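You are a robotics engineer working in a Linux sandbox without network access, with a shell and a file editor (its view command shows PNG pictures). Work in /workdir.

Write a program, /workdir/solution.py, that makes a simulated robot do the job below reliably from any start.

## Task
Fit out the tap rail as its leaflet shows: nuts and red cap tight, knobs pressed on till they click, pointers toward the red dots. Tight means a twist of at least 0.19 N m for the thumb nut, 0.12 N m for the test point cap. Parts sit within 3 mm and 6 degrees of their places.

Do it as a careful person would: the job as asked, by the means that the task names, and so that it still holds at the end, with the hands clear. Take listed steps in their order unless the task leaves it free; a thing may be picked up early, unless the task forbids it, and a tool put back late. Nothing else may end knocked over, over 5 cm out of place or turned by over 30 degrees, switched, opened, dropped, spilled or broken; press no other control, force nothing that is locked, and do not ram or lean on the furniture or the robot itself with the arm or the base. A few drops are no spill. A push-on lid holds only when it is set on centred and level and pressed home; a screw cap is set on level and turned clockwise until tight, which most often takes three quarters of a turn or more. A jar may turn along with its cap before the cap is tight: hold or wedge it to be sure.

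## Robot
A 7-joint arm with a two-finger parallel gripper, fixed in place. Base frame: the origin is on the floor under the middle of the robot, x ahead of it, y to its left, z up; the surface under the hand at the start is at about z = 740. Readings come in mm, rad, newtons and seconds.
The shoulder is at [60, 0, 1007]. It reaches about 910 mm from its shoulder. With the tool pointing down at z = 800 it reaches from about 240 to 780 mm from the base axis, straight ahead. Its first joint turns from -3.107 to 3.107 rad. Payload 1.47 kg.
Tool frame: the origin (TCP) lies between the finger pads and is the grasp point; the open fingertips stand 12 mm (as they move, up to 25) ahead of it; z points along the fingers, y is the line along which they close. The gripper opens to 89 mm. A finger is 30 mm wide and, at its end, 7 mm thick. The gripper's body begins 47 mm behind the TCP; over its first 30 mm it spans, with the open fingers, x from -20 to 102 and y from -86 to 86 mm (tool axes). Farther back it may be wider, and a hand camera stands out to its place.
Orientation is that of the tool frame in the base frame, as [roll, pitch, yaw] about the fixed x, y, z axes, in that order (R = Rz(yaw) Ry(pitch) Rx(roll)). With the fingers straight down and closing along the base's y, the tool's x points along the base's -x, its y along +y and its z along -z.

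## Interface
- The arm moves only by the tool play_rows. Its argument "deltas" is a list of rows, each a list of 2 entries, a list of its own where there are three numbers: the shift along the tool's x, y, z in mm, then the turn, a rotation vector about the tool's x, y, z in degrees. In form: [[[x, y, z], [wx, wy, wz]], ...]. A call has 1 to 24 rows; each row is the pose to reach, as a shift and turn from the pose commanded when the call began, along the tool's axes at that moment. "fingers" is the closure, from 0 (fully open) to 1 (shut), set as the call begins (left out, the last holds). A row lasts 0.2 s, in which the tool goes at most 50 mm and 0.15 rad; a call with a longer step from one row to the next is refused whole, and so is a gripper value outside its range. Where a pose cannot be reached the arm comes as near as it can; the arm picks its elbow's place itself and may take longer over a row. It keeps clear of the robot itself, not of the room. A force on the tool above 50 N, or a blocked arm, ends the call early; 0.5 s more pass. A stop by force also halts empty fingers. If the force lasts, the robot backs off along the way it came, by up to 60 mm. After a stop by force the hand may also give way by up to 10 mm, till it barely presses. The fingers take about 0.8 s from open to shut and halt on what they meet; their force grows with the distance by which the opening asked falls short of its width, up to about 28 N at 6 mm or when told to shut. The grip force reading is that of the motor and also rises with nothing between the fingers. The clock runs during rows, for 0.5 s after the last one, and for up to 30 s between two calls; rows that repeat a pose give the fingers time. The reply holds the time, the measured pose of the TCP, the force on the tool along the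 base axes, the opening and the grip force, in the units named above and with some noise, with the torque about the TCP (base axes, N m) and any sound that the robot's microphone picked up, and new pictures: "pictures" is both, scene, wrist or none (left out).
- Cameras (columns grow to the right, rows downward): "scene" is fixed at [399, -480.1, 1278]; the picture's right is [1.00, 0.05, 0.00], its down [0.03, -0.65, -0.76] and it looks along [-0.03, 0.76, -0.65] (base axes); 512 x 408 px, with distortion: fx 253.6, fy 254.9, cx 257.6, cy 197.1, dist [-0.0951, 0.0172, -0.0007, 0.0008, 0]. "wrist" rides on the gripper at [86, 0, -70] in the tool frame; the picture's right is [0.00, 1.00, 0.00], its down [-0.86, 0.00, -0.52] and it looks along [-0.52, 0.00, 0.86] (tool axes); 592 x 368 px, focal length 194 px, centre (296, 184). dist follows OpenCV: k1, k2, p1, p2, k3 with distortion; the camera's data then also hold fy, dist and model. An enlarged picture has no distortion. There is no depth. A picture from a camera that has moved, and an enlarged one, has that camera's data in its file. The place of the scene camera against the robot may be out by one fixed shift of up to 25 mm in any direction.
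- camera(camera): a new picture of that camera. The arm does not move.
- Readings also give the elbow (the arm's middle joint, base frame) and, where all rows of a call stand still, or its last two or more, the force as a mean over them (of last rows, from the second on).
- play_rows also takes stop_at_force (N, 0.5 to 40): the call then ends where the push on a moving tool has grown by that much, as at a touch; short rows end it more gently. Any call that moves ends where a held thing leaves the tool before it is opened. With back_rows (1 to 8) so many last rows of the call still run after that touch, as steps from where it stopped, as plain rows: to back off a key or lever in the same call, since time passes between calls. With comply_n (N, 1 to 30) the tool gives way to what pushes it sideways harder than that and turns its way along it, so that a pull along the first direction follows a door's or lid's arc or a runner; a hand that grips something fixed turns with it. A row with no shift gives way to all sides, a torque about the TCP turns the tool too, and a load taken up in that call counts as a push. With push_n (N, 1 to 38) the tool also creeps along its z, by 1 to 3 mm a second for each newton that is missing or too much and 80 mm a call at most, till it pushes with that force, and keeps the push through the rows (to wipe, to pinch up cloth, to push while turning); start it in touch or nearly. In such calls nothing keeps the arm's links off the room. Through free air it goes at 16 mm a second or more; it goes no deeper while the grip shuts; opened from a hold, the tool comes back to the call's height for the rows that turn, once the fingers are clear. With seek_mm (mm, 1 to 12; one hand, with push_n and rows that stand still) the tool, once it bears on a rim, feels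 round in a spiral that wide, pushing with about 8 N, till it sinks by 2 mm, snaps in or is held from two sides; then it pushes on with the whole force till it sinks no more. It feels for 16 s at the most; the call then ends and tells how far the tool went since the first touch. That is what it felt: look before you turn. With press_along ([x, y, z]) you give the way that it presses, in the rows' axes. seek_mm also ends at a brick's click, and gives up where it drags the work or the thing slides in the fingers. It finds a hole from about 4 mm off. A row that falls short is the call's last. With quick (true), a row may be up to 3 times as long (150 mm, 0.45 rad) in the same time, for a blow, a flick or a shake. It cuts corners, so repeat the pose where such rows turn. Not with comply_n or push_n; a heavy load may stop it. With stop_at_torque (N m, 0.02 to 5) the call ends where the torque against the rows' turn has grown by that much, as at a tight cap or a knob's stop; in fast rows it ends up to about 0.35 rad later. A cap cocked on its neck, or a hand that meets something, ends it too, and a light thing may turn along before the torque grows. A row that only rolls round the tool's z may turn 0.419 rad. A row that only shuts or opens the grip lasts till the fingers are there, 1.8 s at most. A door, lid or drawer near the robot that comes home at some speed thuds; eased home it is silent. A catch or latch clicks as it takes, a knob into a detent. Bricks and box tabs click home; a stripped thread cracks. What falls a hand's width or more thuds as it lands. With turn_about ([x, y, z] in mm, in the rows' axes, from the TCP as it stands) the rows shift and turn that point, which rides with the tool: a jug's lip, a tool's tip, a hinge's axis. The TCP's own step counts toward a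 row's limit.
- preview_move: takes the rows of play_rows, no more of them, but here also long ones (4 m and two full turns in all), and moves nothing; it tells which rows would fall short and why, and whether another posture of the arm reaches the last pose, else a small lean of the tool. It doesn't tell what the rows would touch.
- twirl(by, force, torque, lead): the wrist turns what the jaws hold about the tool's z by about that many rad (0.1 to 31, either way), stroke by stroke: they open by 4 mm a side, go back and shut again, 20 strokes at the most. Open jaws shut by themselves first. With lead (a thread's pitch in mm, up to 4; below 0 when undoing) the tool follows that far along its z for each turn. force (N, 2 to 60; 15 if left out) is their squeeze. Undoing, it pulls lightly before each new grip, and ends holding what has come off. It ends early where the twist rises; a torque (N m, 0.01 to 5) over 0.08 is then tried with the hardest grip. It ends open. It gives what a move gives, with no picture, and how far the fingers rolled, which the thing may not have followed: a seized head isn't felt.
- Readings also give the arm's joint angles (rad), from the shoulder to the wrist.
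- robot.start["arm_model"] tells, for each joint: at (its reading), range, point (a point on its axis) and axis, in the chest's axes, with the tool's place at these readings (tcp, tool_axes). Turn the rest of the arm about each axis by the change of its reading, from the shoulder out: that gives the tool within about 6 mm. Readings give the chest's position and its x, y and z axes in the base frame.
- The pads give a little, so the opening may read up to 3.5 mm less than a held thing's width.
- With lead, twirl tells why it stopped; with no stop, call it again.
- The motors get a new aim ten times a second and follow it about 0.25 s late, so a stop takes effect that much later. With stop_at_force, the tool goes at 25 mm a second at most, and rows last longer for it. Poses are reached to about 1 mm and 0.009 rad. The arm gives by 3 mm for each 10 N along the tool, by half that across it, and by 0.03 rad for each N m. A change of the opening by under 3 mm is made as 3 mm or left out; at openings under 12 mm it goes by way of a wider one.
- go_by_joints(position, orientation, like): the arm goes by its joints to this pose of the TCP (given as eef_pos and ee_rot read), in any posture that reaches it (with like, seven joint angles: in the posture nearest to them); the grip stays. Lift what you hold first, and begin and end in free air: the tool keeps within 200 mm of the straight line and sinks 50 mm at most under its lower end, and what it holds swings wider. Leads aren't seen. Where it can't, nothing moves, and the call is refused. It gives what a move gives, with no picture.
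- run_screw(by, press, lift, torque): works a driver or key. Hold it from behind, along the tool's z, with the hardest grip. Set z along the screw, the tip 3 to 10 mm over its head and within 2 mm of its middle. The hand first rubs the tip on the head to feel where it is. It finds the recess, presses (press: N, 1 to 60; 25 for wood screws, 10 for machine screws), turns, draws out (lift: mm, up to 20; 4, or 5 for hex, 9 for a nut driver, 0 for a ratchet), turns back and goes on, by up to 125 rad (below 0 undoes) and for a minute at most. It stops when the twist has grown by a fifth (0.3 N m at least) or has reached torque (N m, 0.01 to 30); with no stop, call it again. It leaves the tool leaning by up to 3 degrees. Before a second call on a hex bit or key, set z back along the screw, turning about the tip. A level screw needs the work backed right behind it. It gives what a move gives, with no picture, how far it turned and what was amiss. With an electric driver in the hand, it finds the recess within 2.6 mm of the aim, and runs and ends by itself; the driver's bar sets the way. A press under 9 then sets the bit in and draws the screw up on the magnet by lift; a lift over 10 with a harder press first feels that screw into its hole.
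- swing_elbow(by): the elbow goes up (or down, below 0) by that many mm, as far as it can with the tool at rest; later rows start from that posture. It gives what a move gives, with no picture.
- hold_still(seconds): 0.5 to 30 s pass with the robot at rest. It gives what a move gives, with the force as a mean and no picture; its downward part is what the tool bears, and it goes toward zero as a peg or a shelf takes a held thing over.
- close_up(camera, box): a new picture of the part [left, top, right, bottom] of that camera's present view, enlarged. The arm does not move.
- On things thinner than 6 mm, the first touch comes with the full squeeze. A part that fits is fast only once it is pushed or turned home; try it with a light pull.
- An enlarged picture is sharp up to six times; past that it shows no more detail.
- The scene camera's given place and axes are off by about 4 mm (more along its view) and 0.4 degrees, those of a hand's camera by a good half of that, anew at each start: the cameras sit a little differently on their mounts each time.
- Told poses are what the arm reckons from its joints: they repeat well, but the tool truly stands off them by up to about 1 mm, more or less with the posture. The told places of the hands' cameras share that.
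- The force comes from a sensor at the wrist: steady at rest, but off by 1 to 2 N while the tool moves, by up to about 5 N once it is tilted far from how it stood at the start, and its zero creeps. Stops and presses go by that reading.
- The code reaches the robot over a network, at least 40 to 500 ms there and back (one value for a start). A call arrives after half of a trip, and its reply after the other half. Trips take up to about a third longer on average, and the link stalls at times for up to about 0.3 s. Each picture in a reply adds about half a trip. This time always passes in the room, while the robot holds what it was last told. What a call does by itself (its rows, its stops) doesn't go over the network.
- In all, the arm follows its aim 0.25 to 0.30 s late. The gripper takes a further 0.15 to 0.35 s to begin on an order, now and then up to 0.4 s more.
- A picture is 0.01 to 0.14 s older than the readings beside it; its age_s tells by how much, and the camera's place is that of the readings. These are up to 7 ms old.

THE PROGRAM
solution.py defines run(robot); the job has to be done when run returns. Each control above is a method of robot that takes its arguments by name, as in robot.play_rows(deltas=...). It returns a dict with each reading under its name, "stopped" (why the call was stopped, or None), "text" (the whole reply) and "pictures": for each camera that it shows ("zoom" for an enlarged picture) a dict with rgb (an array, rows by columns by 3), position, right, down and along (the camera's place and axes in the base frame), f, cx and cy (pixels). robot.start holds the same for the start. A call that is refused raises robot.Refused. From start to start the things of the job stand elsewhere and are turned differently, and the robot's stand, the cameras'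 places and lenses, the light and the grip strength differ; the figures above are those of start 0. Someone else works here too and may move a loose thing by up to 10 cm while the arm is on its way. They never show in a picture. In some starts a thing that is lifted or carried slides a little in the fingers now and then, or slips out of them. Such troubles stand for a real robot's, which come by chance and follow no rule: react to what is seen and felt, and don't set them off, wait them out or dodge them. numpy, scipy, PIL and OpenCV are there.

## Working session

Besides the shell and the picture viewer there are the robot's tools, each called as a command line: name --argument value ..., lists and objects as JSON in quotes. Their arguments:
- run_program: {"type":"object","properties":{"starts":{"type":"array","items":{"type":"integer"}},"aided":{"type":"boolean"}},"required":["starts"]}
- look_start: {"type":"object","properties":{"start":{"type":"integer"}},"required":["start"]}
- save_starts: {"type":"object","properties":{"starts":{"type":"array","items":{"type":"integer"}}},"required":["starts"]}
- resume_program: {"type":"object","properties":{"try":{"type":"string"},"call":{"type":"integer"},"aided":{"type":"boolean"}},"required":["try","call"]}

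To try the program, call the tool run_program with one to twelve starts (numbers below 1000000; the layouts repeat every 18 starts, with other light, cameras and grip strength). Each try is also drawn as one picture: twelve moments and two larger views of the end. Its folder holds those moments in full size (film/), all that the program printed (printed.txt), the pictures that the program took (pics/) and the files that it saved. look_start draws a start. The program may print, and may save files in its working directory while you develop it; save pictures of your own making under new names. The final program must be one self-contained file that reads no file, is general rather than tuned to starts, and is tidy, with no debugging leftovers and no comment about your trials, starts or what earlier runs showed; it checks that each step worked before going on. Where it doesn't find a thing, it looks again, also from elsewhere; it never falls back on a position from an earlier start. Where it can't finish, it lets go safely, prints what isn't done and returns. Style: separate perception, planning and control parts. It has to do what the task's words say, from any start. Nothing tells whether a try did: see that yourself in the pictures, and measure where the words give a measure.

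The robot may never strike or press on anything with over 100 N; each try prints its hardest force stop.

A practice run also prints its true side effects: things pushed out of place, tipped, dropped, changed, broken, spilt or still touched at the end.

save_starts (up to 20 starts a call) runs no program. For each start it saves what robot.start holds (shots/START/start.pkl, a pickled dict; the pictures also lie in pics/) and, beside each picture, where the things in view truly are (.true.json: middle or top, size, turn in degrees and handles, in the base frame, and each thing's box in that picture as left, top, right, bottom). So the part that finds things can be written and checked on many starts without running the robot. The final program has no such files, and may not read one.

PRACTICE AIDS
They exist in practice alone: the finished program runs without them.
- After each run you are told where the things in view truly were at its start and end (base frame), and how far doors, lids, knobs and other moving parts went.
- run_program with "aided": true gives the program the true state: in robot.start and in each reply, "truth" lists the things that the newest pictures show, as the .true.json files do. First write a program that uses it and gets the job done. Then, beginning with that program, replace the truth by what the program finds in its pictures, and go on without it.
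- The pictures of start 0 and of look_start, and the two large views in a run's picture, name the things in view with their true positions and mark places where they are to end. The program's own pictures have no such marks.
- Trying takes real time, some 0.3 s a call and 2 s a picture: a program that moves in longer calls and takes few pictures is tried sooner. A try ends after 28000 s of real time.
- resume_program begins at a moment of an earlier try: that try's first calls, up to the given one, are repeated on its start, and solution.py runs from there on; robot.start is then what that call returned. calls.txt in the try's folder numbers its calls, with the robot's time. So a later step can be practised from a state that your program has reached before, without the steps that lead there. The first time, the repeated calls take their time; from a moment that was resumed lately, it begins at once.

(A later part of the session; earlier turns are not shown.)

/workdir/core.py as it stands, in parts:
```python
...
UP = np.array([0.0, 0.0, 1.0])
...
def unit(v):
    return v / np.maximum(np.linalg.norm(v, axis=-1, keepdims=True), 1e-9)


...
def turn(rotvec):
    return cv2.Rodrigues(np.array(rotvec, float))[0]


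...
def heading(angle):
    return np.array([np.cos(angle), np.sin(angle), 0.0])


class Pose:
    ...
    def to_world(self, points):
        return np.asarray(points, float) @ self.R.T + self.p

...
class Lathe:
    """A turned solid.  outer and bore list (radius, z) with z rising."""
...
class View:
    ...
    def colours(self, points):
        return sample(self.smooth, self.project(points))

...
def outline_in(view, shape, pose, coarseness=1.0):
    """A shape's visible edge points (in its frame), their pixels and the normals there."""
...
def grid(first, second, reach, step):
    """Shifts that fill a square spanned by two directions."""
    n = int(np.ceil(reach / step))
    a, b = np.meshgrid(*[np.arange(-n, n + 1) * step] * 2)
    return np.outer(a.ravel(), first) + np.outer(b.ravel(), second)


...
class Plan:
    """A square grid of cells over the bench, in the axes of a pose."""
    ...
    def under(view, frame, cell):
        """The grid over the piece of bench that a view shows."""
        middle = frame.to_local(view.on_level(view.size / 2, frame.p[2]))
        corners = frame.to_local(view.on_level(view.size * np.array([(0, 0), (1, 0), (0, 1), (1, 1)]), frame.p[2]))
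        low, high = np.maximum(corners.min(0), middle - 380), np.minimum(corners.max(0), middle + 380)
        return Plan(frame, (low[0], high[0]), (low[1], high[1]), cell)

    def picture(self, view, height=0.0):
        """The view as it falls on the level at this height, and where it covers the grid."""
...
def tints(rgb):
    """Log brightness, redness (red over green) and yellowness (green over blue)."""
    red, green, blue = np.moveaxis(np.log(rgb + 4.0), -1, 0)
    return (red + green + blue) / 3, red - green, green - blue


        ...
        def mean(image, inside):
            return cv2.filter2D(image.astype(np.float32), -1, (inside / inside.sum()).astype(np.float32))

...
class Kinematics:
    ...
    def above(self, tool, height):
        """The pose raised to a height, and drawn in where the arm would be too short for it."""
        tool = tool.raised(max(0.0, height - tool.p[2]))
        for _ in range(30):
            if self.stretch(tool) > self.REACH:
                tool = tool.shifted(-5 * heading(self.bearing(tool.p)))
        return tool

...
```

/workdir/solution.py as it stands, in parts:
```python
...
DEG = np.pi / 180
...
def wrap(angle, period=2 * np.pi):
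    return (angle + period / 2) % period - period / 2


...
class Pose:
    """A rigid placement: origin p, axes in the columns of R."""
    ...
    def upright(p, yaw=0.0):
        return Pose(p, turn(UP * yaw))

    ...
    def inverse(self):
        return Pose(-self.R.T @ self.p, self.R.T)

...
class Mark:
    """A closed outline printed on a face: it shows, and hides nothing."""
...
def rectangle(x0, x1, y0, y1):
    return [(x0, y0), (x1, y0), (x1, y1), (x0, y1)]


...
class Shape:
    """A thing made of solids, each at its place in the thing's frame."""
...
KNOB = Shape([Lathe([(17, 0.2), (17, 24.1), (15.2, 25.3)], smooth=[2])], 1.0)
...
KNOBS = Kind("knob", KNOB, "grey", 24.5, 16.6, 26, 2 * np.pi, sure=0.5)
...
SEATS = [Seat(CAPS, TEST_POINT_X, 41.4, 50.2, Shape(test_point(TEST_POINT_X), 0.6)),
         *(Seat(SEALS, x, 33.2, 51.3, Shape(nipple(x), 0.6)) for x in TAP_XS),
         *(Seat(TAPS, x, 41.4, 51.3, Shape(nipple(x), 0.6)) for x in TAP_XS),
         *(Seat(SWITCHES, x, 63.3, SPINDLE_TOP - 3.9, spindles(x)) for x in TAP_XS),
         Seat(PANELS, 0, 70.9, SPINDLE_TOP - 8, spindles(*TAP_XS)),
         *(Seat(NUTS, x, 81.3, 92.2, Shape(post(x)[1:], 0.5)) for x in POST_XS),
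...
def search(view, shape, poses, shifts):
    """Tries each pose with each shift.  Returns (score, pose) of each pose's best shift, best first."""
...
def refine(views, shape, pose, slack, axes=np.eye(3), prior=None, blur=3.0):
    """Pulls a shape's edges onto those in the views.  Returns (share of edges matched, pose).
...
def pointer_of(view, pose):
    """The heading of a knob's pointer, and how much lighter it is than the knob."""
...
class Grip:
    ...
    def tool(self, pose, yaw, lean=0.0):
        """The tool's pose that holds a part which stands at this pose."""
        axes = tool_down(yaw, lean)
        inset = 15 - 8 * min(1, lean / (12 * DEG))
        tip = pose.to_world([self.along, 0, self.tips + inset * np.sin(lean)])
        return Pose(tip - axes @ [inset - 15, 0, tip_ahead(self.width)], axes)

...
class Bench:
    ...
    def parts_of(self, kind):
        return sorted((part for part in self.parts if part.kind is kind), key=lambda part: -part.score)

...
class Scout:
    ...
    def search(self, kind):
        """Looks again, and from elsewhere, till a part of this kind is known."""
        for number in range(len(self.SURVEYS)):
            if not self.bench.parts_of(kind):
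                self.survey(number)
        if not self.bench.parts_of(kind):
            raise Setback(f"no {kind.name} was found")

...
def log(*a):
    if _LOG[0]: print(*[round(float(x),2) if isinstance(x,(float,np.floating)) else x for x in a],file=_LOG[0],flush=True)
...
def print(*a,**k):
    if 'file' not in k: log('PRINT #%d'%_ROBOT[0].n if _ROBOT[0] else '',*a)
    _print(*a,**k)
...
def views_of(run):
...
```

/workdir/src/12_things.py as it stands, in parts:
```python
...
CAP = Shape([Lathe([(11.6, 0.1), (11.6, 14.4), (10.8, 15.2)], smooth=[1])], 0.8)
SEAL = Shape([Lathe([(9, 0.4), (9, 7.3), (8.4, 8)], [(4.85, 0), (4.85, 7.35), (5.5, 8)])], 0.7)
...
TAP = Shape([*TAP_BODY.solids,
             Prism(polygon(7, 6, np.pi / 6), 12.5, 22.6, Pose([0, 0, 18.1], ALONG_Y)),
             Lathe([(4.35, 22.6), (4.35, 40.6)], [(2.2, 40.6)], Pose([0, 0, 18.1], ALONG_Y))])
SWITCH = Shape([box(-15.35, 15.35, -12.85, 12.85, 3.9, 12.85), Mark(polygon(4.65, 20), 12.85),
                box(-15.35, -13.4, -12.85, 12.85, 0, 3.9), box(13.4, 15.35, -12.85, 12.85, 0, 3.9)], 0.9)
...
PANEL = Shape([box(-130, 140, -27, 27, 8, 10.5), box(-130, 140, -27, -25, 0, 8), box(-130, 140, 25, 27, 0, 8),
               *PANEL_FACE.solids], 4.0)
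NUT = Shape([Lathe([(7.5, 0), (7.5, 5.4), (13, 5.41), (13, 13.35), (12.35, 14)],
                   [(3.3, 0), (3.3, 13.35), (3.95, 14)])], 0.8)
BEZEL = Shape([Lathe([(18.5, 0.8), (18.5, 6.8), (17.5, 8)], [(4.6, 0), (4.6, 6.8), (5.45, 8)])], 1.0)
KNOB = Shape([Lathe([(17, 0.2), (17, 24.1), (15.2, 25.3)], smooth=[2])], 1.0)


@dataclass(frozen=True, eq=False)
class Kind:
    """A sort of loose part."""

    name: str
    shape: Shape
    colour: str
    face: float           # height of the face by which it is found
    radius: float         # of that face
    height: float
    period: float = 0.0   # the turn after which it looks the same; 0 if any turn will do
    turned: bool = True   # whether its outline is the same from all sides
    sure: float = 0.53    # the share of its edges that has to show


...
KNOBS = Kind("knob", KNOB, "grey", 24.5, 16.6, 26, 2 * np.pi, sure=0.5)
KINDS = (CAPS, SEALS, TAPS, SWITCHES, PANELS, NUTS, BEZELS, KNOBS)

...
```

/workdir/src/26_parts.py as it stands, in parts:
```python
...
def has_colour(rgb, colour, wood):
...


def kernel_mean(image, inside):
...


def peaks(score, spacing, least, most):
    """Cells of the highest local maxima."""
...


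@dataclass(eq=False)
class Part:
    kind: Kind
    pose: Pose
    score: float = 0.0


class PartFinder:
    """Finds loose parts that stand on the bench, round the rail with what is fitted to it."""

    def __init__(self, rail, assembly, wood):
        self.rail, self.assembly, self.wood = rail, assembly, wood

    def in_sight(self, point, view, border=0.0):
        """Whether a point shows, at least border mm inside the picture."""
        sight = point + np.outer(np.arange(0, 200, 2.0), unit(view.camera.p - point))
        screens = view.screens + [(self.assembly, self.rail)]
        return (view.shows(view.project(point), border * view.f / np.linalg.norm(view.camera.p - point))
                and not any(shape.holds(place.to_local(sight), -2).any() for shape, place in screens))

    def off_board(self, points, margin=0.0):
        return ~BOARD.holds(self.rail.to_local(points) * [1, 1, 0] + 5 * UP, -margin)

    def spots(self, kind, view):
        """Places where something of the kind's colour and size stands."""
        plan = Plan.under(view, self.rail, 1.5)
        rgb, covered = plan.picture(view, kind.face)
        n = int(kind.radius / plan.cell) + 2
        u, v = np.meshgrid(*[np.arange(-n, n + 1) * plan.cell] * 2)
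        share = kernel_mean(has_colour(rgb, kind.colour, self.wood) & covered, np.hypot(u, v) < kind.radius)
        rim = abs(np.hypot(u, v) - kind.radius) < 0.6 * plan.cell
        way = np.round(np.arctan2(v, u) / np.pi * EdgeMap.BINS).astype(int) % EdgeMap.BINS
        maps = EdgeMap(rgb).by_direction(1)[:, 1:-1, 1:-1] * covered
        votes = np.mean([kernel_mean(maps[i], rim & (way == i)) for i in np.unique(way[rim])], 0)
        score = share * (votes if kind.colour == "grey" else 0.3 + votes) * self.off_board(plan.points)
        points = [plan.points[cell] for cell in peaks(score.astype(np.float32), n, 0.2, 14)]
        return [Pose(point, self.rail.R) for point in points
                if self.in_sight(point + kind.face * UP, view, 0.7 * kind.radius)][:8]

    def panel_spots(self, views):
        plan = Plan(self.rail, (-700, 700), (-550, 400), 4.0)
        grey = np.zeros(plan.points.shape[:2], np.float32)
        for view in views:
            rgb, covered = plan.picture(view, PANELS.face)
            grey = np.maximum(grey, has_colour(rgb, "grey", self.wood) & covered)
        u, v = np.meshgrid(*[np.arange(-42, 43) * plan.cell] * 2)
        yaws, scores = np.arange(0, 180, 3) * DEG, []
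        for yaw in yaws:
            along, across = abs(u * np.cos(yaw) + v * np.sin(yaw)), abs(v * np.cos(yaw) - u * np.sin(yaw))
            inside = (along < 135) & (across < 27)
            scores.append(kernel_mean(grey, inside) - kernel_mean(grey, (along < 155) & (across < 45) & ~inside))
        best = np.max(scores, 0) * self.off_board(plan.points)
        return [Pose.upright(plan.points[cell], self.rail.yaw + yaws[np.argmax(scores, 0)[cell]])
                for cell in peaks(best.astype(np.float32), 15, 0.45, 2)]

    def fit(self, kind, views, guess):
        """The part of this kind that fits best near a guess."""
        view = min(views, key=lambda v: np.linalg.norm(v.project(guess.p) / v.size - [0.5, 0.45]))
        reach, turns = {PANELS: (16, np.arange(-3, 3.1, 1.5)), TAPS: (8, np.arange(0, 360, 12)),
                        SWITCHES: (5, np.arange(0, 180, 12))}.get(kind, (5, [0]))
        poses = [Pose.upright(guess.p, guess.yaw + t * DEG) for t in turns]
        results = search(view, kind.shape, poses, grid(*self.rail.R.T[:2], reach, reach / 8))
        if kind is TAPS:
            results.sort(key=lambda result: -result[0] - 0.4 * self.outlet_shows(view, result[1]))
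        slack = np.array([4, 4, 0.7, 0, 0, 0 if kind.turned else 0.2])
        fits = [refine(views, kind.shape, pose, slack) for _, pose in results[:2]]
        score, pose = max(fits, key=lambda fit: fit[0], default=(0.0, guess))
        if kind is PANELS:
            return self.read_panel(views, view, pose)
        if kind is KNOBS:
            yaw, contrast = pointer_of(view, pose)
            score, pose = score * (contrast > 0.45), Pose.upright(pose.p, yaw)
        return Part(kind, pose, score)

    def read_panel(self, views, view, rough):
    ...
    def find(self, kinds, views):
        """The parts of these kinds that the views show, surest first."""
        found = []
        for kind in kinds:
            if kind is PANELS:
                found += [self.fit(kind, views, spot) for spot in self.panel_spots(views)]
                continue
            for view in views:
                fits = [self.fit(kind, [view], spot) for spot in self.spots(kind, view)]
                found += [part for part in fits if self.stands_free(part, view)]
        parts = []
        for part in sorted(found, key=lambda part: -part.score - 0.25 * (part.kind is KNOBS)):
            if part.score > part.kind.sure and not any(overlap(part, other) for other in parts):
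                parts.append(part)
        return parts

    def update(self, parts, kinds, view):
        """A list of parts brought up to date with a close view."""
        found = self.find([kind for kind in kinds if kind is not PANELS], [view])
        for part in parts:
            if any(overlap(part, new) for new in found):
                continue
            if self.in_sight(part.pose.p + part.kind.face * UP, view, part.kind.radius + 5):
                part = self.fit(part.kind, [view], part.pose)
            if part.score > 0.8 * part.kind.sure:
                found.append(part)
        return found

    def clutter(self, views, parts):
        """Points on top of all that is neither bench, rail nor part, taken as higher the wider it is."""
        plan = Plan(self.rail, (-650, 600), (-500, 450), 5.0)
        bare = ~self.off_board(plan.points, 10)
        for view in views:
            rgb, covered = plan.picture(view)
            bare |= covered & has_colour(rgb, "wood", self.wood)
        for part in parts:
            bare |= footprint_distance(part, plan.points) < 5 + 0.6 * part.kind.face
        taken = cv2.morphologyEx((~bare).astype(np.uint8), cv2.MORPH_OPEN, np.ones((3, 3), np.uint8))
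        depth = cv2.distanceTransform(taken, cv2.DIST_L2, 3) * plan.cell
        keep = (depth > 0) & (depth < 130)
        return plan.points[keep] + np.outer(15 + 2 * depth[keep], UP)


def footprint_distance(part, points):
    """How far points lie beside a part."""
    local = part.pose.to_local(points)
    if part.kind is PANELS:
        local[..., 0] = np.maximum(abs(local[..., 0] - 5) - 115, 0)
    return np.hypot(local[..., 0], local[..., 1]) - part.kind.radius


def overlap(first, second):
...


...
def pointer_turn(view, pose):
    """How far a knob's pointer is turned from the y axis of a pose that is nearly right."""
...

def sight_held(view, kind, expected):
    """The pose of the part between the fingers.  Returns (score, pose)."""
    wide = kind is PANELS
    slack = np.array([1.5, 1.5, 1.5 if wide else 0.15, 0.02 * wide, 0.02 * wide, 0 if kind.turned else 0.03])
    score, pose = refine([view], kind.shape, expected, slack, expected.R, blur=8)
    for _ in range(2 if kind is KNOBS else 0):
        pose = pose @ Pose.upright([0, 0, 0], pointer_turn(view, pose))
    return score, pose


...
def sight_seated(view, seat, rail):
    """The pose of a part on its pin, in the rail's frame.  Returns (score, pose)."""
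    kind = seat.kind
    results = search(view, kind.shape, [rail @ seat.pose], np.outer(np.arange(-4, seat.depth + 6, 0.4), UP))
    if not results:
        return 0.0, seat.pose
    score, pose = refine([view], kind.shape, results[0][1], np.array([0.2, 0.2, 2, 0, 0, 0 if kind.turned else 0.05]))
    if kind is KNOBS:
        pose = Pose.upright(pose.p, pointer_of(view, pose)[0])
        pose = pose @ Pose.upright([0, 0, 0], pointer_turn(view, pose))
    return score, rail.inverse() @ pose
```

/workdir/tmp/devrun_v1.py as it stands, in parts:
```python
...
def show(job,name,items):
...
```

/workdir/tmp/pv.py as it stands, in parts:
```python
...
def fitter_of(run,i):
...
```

View /workdir/tmp/a.png

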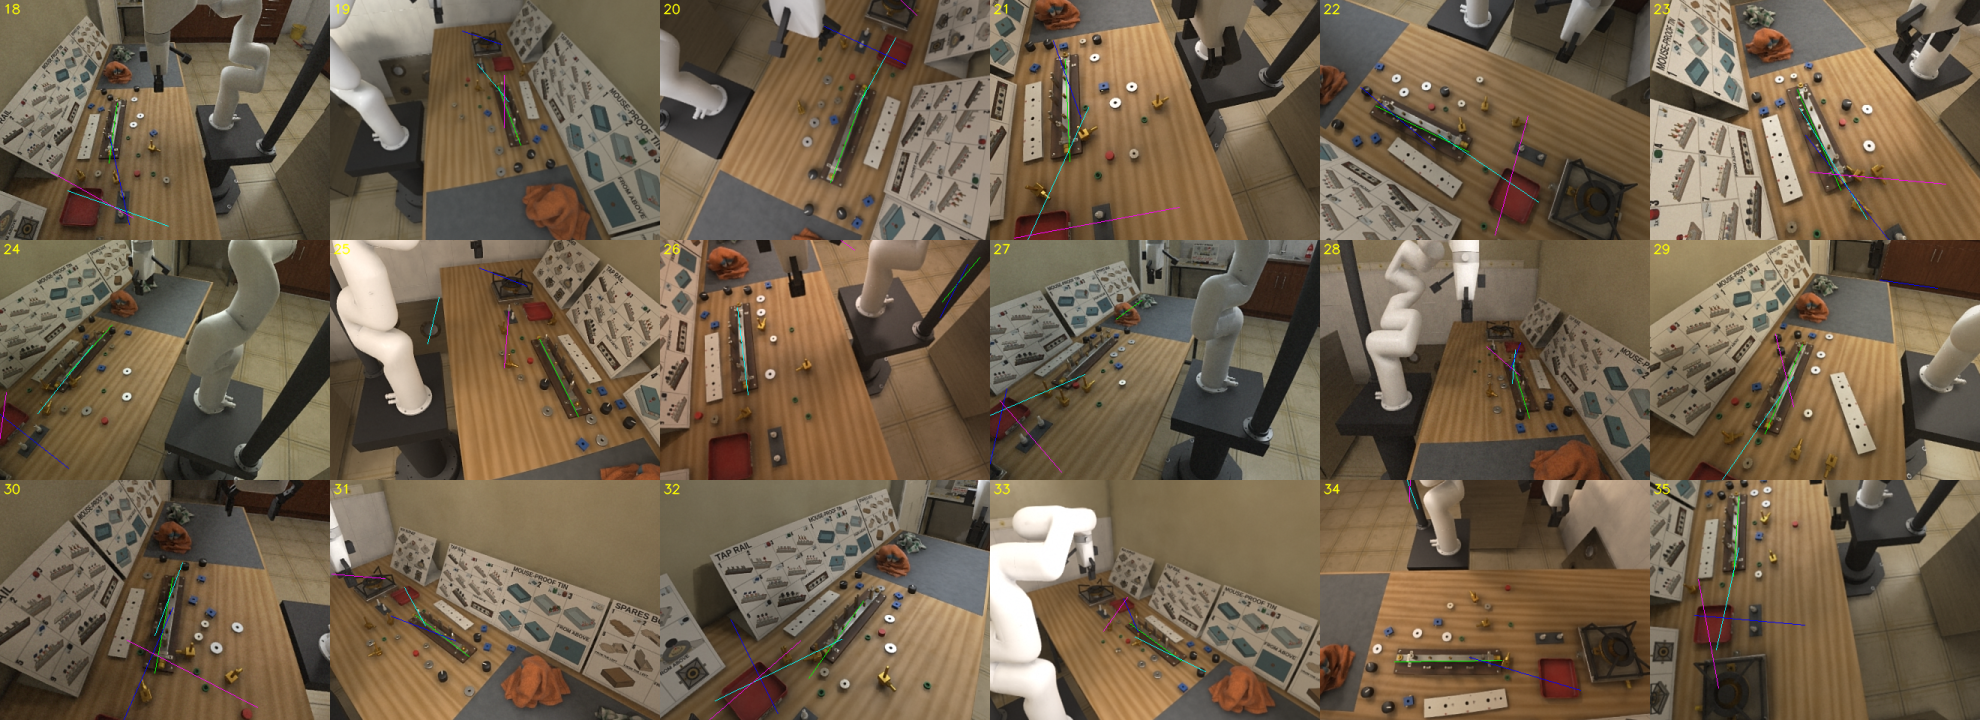

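```bash
cd /workdir; cp -r src tmp/src_v2; cp solution.py tmp/solution_v2.py; grep -h calibrate runs/029_*/log.txt | cut -c1-90; cat > tmp/t.py <<'E'
from tmp.pv import *
import re
POINTER = Shape([Mark(rectangle(-1.5, 1.5, 0.8, 15.6), 26)], 0.5)
def pointed(view,pose):
    yaw,c=pointer_of(view,pose)
    s,seen=refine([view],POINTER,Pose.upright(pose.p,yaw),np.array([.8,.8,0,0,0,.15]),blur=5)
    return s,seen,c,wrap(seen.yaw-yaw)/DEG
for st in (19,20,21,22,23,29):
    run='029_start%d'%st; V=views_of(run); L=open('runs/%s/log.txt'%run).read()
    for i in (16,17,18):
        m=re.search(r'SEAT %d .* call (\d+)'%i,L)
        if not m: continue
        F=fitter_of(run,i); ns=[n for n in V if n>int(m.group(1))][:5]
        part=min(F.bench.parts_of(KNOBS),key=lambda p:np.linalg.norm(p.pose.p[:2]-V[ns[0]].tool.p[:2]))
        s,pose=refine([V[ns[0]],V[ns[1]]],KNOB,part.pose,np.array([2,2,2,0,0,0]),blur=8)
        inh=V[ns[1]].tool.inverse()@pose; out=[]
        for k in (0,1,3,4):
            v=V[ns[k]]
            if k<2: P=pose
            elif k==3: P=refine([v],KNOB,v.tool@inh,np.array([1.5,1.5,.15,0,0,0]),blur=8)[1]
            else: P=refine([v],KNOB,F.bench.rail@SEATS[i].pose,np.array([1,1,1,0,0,0]),blur=8)[1]
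            s,seen,c,d=pointed(v,P)
            out.append('%5.1f (s%.2f c%.2f d%4.1f)'%(wrap(seen.yaw-P.yaw)/DEG,s,c,d))
        print(st,i,*out)
E
./py tmp/t.py
```

```text
   calibrate 9 [592.84  15.11 740.71] -90.04 0.15
   calibrate 9 [593.25  65.36 741.34] -90.02 0.09
   calibrate 9 [ 164.9  -543.16  740.96] 179.99 0.11
   calibrate 9 [592.98 115.25 741.12] -90.02 0.15
   calibrate 9 [ 115.13 -543.22  740.24] -179.94 0.14
   calibrate 9 [ 165.38 -543.03  740.57] -179.98 0.16
   calibrate 9 [643.61  14.3  740.89] -90.01 0.16
   calibrate 9 [593.08  14.85 741.04] -90.0 0.13
   calibrate 9 [593.    65.14 740.77] -89.97 0.13
   calibrate 9 [592.98 115.23 740.91] -90.0 0.1
   calibrate 9 [593.01 165.11 740.95] -90.03 0.14
19 16   0.1 (s0.97 c1.47 d-0.7)   0.2 (s0.88 c1.19 d 0.1)   0.9 (s0.91 c0.90 d 0.2)  -0.1 (s0.96 c0.93 d 1.3)
19 17   0.5 (s0.97 c1.51 d-0.3)   0.5 (s0.95 c1.24 d 0.3)  -0.1 (s0.94 c1.05 d 0.2)  -5.8 (s0.98 c1.32 d 0.1)
20 16   0.7 (s0.96 c1.16 d-0.1)   0.4 (s0.85 c0.95 d 1.2)   0.7 (s0.89 c0.97 d 0.8)   0.1 (s0.93 c0.95 d 0.9)
20 17   0.1 (s0.97 c1.47 d 1.3)   0.4 (s0.90 c1.39 d-0.4)   0.0 (s0.91 c1.28 d-0.9)  -0.2 (s0.96 c1.34 d-0.5)
20 18   0.5 (s0.97 c1.52 d 0.6)   0.5 (s0.91 c1.49 d-0.8)   1.0 (s0.87 c0.80 d-0.1)   1.2 (s0.92 c0.88 d 0.7)
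21 16   0.2 (s0.98 c1.20 d-0.8)  -0.1 (s0.88 c0.97 d-0.7)  -0.1 (s0.92 c1.37 d 0.4)   1.9 (s0.96 c1.43 d-0.4)
21 17   0.2 (s0.98 c1.55 d 0.1)   0.3 (s0.90 c1.50 d-0.1)   0.1 (s0.90 c1.05 d 0.3)  -3.2 (s0.93 c1.20 d 0.0)
21 18  -0.5 (s0.98 c1.52 d-0.6)  -0.5 (s0.93 c1.47 d 0.1)  -1.2 (s0.90 c0.99 d 0.4)  -4.9 (s0.93 c1.17 d 0.4)
22 16   0.2 (s0.95 c1.01 d-0.4)   0.2 (s0.79 c0.90 d 0.1)   0.0 (s0.89 c1.04 d 0.9)   0.4 (s0.93 c1.16 d-0.6)
22 17   0.7 (s0.98 c1.51 d 0.0)   1.1 (s0.86 c1.33 d 0.0)   1.1 (s0.88 c1.24 d-0.4)  -0.1 (s0.90 c1.25 d-0.1)
22 18  -0.2 (s0.97 c1.31 d-0.2)  -0.2 (s0.86 c1.00 d-0.4) -78.2 (s0.04 c0.28 d-3.3) -93.7 (s0.12 c0.19 d-6.4)
23 16  -0.8 (s0.96 c1.01 d-1.2)  -1.4 (s0.91 c0.95 d-0.8)  -1.4 (s0.90 c1.24 d 0.9)  -7.4 (s0.96 c1.29 d-0.9)
23 17  -1.1 (s0.97 c1.25 d-0.0)  -1.0 (s0.96 c1.33 d-0.3)  -1.3 (s0.94 c1.15 d 0.2)  -4.9 (s0.97 c1.29 d-0.0)
29 16   0.4 (s0.96 c1.50 d-1.9)   0.3 (s0.90 c1.07 d 0.3)  -0.2 (s0.87 c0.72 d 0.3)  -0.2 (s0.93 c0.87 d 1.0)
29 17   0.8 (s0.97 c1.10 d-1.0)   0.7 (s0.84 c0.98 d 0.5)   0.6 (s0.89 c1.14 d-0.4)  -6.0 (s0.95 c1.22 d 0.2)
```

```bash
cd /workdir; python3 - <<'E'
import re
def sub(path,old,new,count=1):
    s=open(path).read()
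    assert s.count(old)>=1,(path,old)
    assert count!=1 or s.count(old)==1,(path,old,s.count(old))
    open(path,'w').write(s.replace(old,new))
def between(path,a,b,new):
    s=open(path).read(); i=s.index(a); j=s.index(b,i) if b else len(s)
    open(path,'w').write(s[:i]+new+s[j:])
open('tmp/ed.py','w').write('''
def sub(path,old,new):
    path='/workdir/src/'+path; s=open(path).read()
    assert s.count(old)==1,(path,old,s.count(old))
    open(path,'w').write(s.replace(old,new))
def between(path,a,b,new):
    path='/workdir/src/'+path; s=open(path).read(); assert s.count(a)==1,(path,a,s.count(a)); i=s.index(a); j=s.index(b,i) if b else len(s)
    open(path,'w').write(s[:i]+new+s[j:])
''')
E
cat > tmp/e1.py <<'E'
from tmp.ed import *
# ---- things
sub('12_things.py','''KNOB = Shape([Lathe([(17, 0.2), (17, 24.1), (15.2, 25.3)], smooth=[2])], 1.0)
''','''KNOB = Shape([Lathe([(17, 0.2), (17, 24.1), (15.2, 25.3)], smooth=[2])], 1.0)
POINTER = Shape([Mark(rectangle(-1.5, 1.5, 0.8, 15.6), 26)], 0.5)
''')
between('12_things.py','    period: float = 0.0 ','KINDS = (','''    band: tuple           # the heights between which the fingers may grip it
    rests: tuple          # how it may lie after a fall: its tilt and its turn about its own axis, in degrees
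    steady: float         # the tilt, in degrees, from which it comes to stand by itself
    sure: float           # the share of its edges that has to show
    period: float = 0.0   # the turn after which it looks the same; 0 if any turn will do
    turned: bool = True   # whether its outline is the same from all sides

    @property
    def core(self):
        """The middle of its bulk."""
        return min(self.face, self.height / 2) * UP


ON_EDGE, ON_TOP = (90, 0), (180, 0)
CAPS = Kind("red cap", CAP, "red", 15, 11.2, 15.2, (1, 14), (ON_EDGE, ON_TOP), 31, 0.4)
SEALS = Kind("seal", SEAL, "green", 8, 8.8, 8, (0.5, 7.5), (ON_EDGE,), 35, 0.45)
TAPS = Kind("tap", TAP, "brass", 22, 13, 72.3, (30, 66), ((95, 0), (95, 90), (95, 180)), 4, 0.3, 2 * np.pi, False)
SWITCHES = Kind("spark switch", SWITCH, "blue", 12.85, 14, 12.85, (4, 12.5), (ON_EDGE, (90, 90), ON_TOP), 31, 0.45,
                np.pi, False)
PANELS = Kind("control panel", PANEL, "grey", 10.5, 27, 10.5, (0, 10.5), (), 0, 0.53, 2 * np.pi, False)
NUTS = Kind("thumb nut", NUT, "grey", 14, 12.7, 14, (5.5, 13.5), ((44, 0), ON_EDGE, ON_TOP), 20, 0.5)
BEZELS = Kind("bezel", BEZEL, "grey", 8, 18, 8, (0.5, 7.5), (ON_EDGE,), 35, 0.5)
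KNOBS = Kind("knob", KNOB, "grey", 24.5, 16.6, 26, (1, 24), (ON_EDGE, ON_TOP), 31, 0.5, 2 * np.pi)
''')
# ---- parts
between('26_parts.py','@dataclass(eq=False)\nclass Part:','class PartFinder','''@dataclass(eq=False)
class Part:
    kind: Kind
    pose: Pose
    score: float = 0.0

    @property
    def stands(self):
        return self.pose.tilt < 20 * DEG

    @property
    def middle(self):
        return self.pose.to_world(self.kind.core)

    @property
    def summits(self):
        return self.pose.to_world(self.kind.shape.summits)

    def distance(self, points):
        """How far points lie beside the part, as seen from above."""
        ends = [(-110, 0, 0), (120, 0, 0)] if self.kind is PANELS else [(0, 0, 0), (0, 0, self.kind.height)]
        first, last = self.pose.to_world(ends)[:, :2]
        way, offsets = unit(last - first), points[..., :2] - first
        along = np.clip(offsets @ way, 0, np.linalg.norm(last - first))
        return np.linalg.norm(offsets - along[..., None] * way, axis=-1) - self.kind.radius

    def overlaps(self, other):
        return min(self.distance(other.middle) - 0.7 * other.kind.radius,
                   other.distance(self.middle) - 0.7 * self.kind.radius) < 0


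def at_rest(kind, axes, point):
    """The pose of a part with these axes that lies on the bench with its middle over a point."""
    lowest = (kind.shape.summits @ axes.T)[:, 2].min()
    return Pose(point - (axes @ kind.core) * [1, 1, 0] - lowest * UP, axes)


''')
sub('26_parts.py','''        share = kernel_mean(has_colour(rgb, kind.colour, self.wood) & covered, np.hypot(u, v) < kind.radius)
''','''        share = kernel_mean(has_colour(rgb, kind.colour, self.wood) & covered, np.hypot(u, v) < kind.radius)
''')
sub('26_parts.py','''    def panel_spots(self, views):''','''    def oddities(self, kind, view, parts):
        """Places where something small, and none of these parts, stands out from the bench: (score, point)."""
        plan = Plan.under(view, self.rail, 1.5)
        rgb, covered = plan.picture(view, kind.radius)
        if kind.colour == "grey":
            around = cv2.medianBlur(rgb.astype(np.uint8), 51)
            odd = np.clip(abs(np.log((rgb + 4) / (around + 4.0))).max(2) / 0.15 - 0.7, 0, 1)
        else:
            odd = has_colour(rgb, kind.colour, self.wood)
        odd = odd * covered * self.off_board(plan.points, 2)
        for part in parts:
            if kind.colour in ("grey", part.kind.colour):
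                shift = (part.middle - view.camera.p) * (part.middle[2] - self.rail.p[2] - kind.radius)
                odd = odd * (part.distance(plan.points + shift / (part.middle[2] - view.camera.p[2])) > 5)
        reach = np.hypot(*np.meshgrid(*[np.arange(-30, 31) * plan.cell] * 2))
        score = kernel_mean(odd, reach < kind.radius) - kernel_mean(odd, abs(reach - kind.radius - 17) < 7)
        return [(score[cell], plan.points[cell]) for cell in peaks(score, 12, 0.15, 12)
                if self.in_sight(plan.points[cell] + kind.radius * UP, view, kind.radius)]

    def examine(self, kind, views, point):
        """The part of this kind that lies at a point, whichever way up.  The first view is from above."""
        fits = []
        for tilt, roll in ((0, 0), *kind.rests):
            lying = turn([0, tilt * DEG, 0]) @ turn(UP * roll * DEG)
            sectors = [[0]] if kind.turned and tilt % 180 == 0 else np.arange(0, 360, 10).reshape(4, -1)
            for yaws in sectors:
                poses = [at_rest(kind, turn(UP * yaw * DEG) @ lying, point) for yaw in yaws]
                for _, pose in search(views[0], kind.shape, poses, grid(*np.eye(3)[:2], 14, 1.4))[:1]:
                    tip = 0.15 * (tilt % 180 > 0)
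                    _, pose = refine(views, kind.shape, pose, np.array([4, 4, 1 + 10 * tip, tip, tip, 0.2]), blur=6)
                    fits.append((*self.evidence(kind, views, pose), pose))
        _, score, pose = max(fits, key=lambda fit: fit[0], default=(0, 0.0, Pose(point)))
        return Part(kind, pose, score)

    @staticmethod
    def evidence(kind, views, pose):
        """How much of what the views show a part at this pose explains, and the share of its edges that show."""
        shares = [refine([view], kind.shape, pose, np.array([0.7, 0.7, 0.7, 0, 0, 0]))[0] for view in views]
        counts = np.array([len(outline_in(view, kind.shape, pose)[0]) for view in views])
        return (np.array(shares) - 0.3) @ counts, np.average(shares, weights=counts + 1e-6)

    def panel_spots(self, views):''')
sub('26_parts.py','''            yaw, contrast = pointer_of(view, pose)
            score, pose = score * (contrast > 0.45), Pose.upright(pose.p, yaw)
''','''            shows, pose = read_pointer(view, pose)
            score *= shows
''')
sub('26_parts.py','not any(overlap(part, other) for other in parts):','not any(map(part.overlaps, parts)):')
between('26_parts.py','    def update(self, parts, kinds, view):','    def clutter(','''    def update(self, parts, kinds, views):
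        """A list of parts brought up to date with new views.  Those that have fallen over are kept as they are."""
        tipped = [part for part in parts if not part.stands]
        found = [new for new in self.find(kinds, views) if not any(map(new.overlaps, tipped))]
        for part in parts:
            if not part.stands or any(map(part.overlaps, found)):
                continue
            top = part.pose.p + part.kind.face * UP
            clear = [view for view in views if self.in_sight(top, view, part.kind.radius + 5)]
            if clear:
                part = self.fit(part.kind, clear[:1], part.pose)
            if part.score > 0.8 * part.kind.sure:
                found.append(part)
        return found + tipped

''')
sub('26_parts.py','footprint_distance(part, plan.points) < 5','part.distance(plan.points) < 5')
between('26_parts.py','def footprint_distance','def sight_held','''def read_pointer(view, pose):
    """Whether the pointer shows on a standing knob, and the knob's pose turned to match it."""
    angles = np.arange(0, 360, 3) * DEG
    rays = np.array([heading(a) for a in angles])[:, None] * np.arange(4, 14)[:, None]
    light = np.sort(tints(view.colours(pose.p + KNOBS.height * UP + rays))[0], 1)[:, :7].mean(1)
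    rough = Pose.upright(pose.p, angles[light.argmax()] - np.pi / 2)
    score, seen = refine([view], POINTER, rough, np.array([0.8, 0.8, 0, 0, 0, 0.15]), blur=5)
    return score > 0.45 and light.max() - np.median(light) > 0.35, Pose.upright(pose.p, seen.yaw)


''')
sub('26_parts.py','''    for _ in range(2 if kind is KNOBS else 0):
        pose = pose @ Pose.upright([0, 0, 0], pointer_turn(view, pose))
    return score, pose
''','''    if kind is KNOBS:
        shows, pose = read_pointer(view, pose)
        score *= shows
    return score, pose
''')
sub('26_parts.py','''        pose = Pose.upright(pose.p, pointer_of(view, pose)[0])
        pose = pose @ Pose.upright([0, 0, 0], pointer_turn(view, pose))
''','''        shows, pose = read_pointer(view, pose)
        score *= shows
''')
E
./py tmp/e1.py
```

```text
(no output)
```

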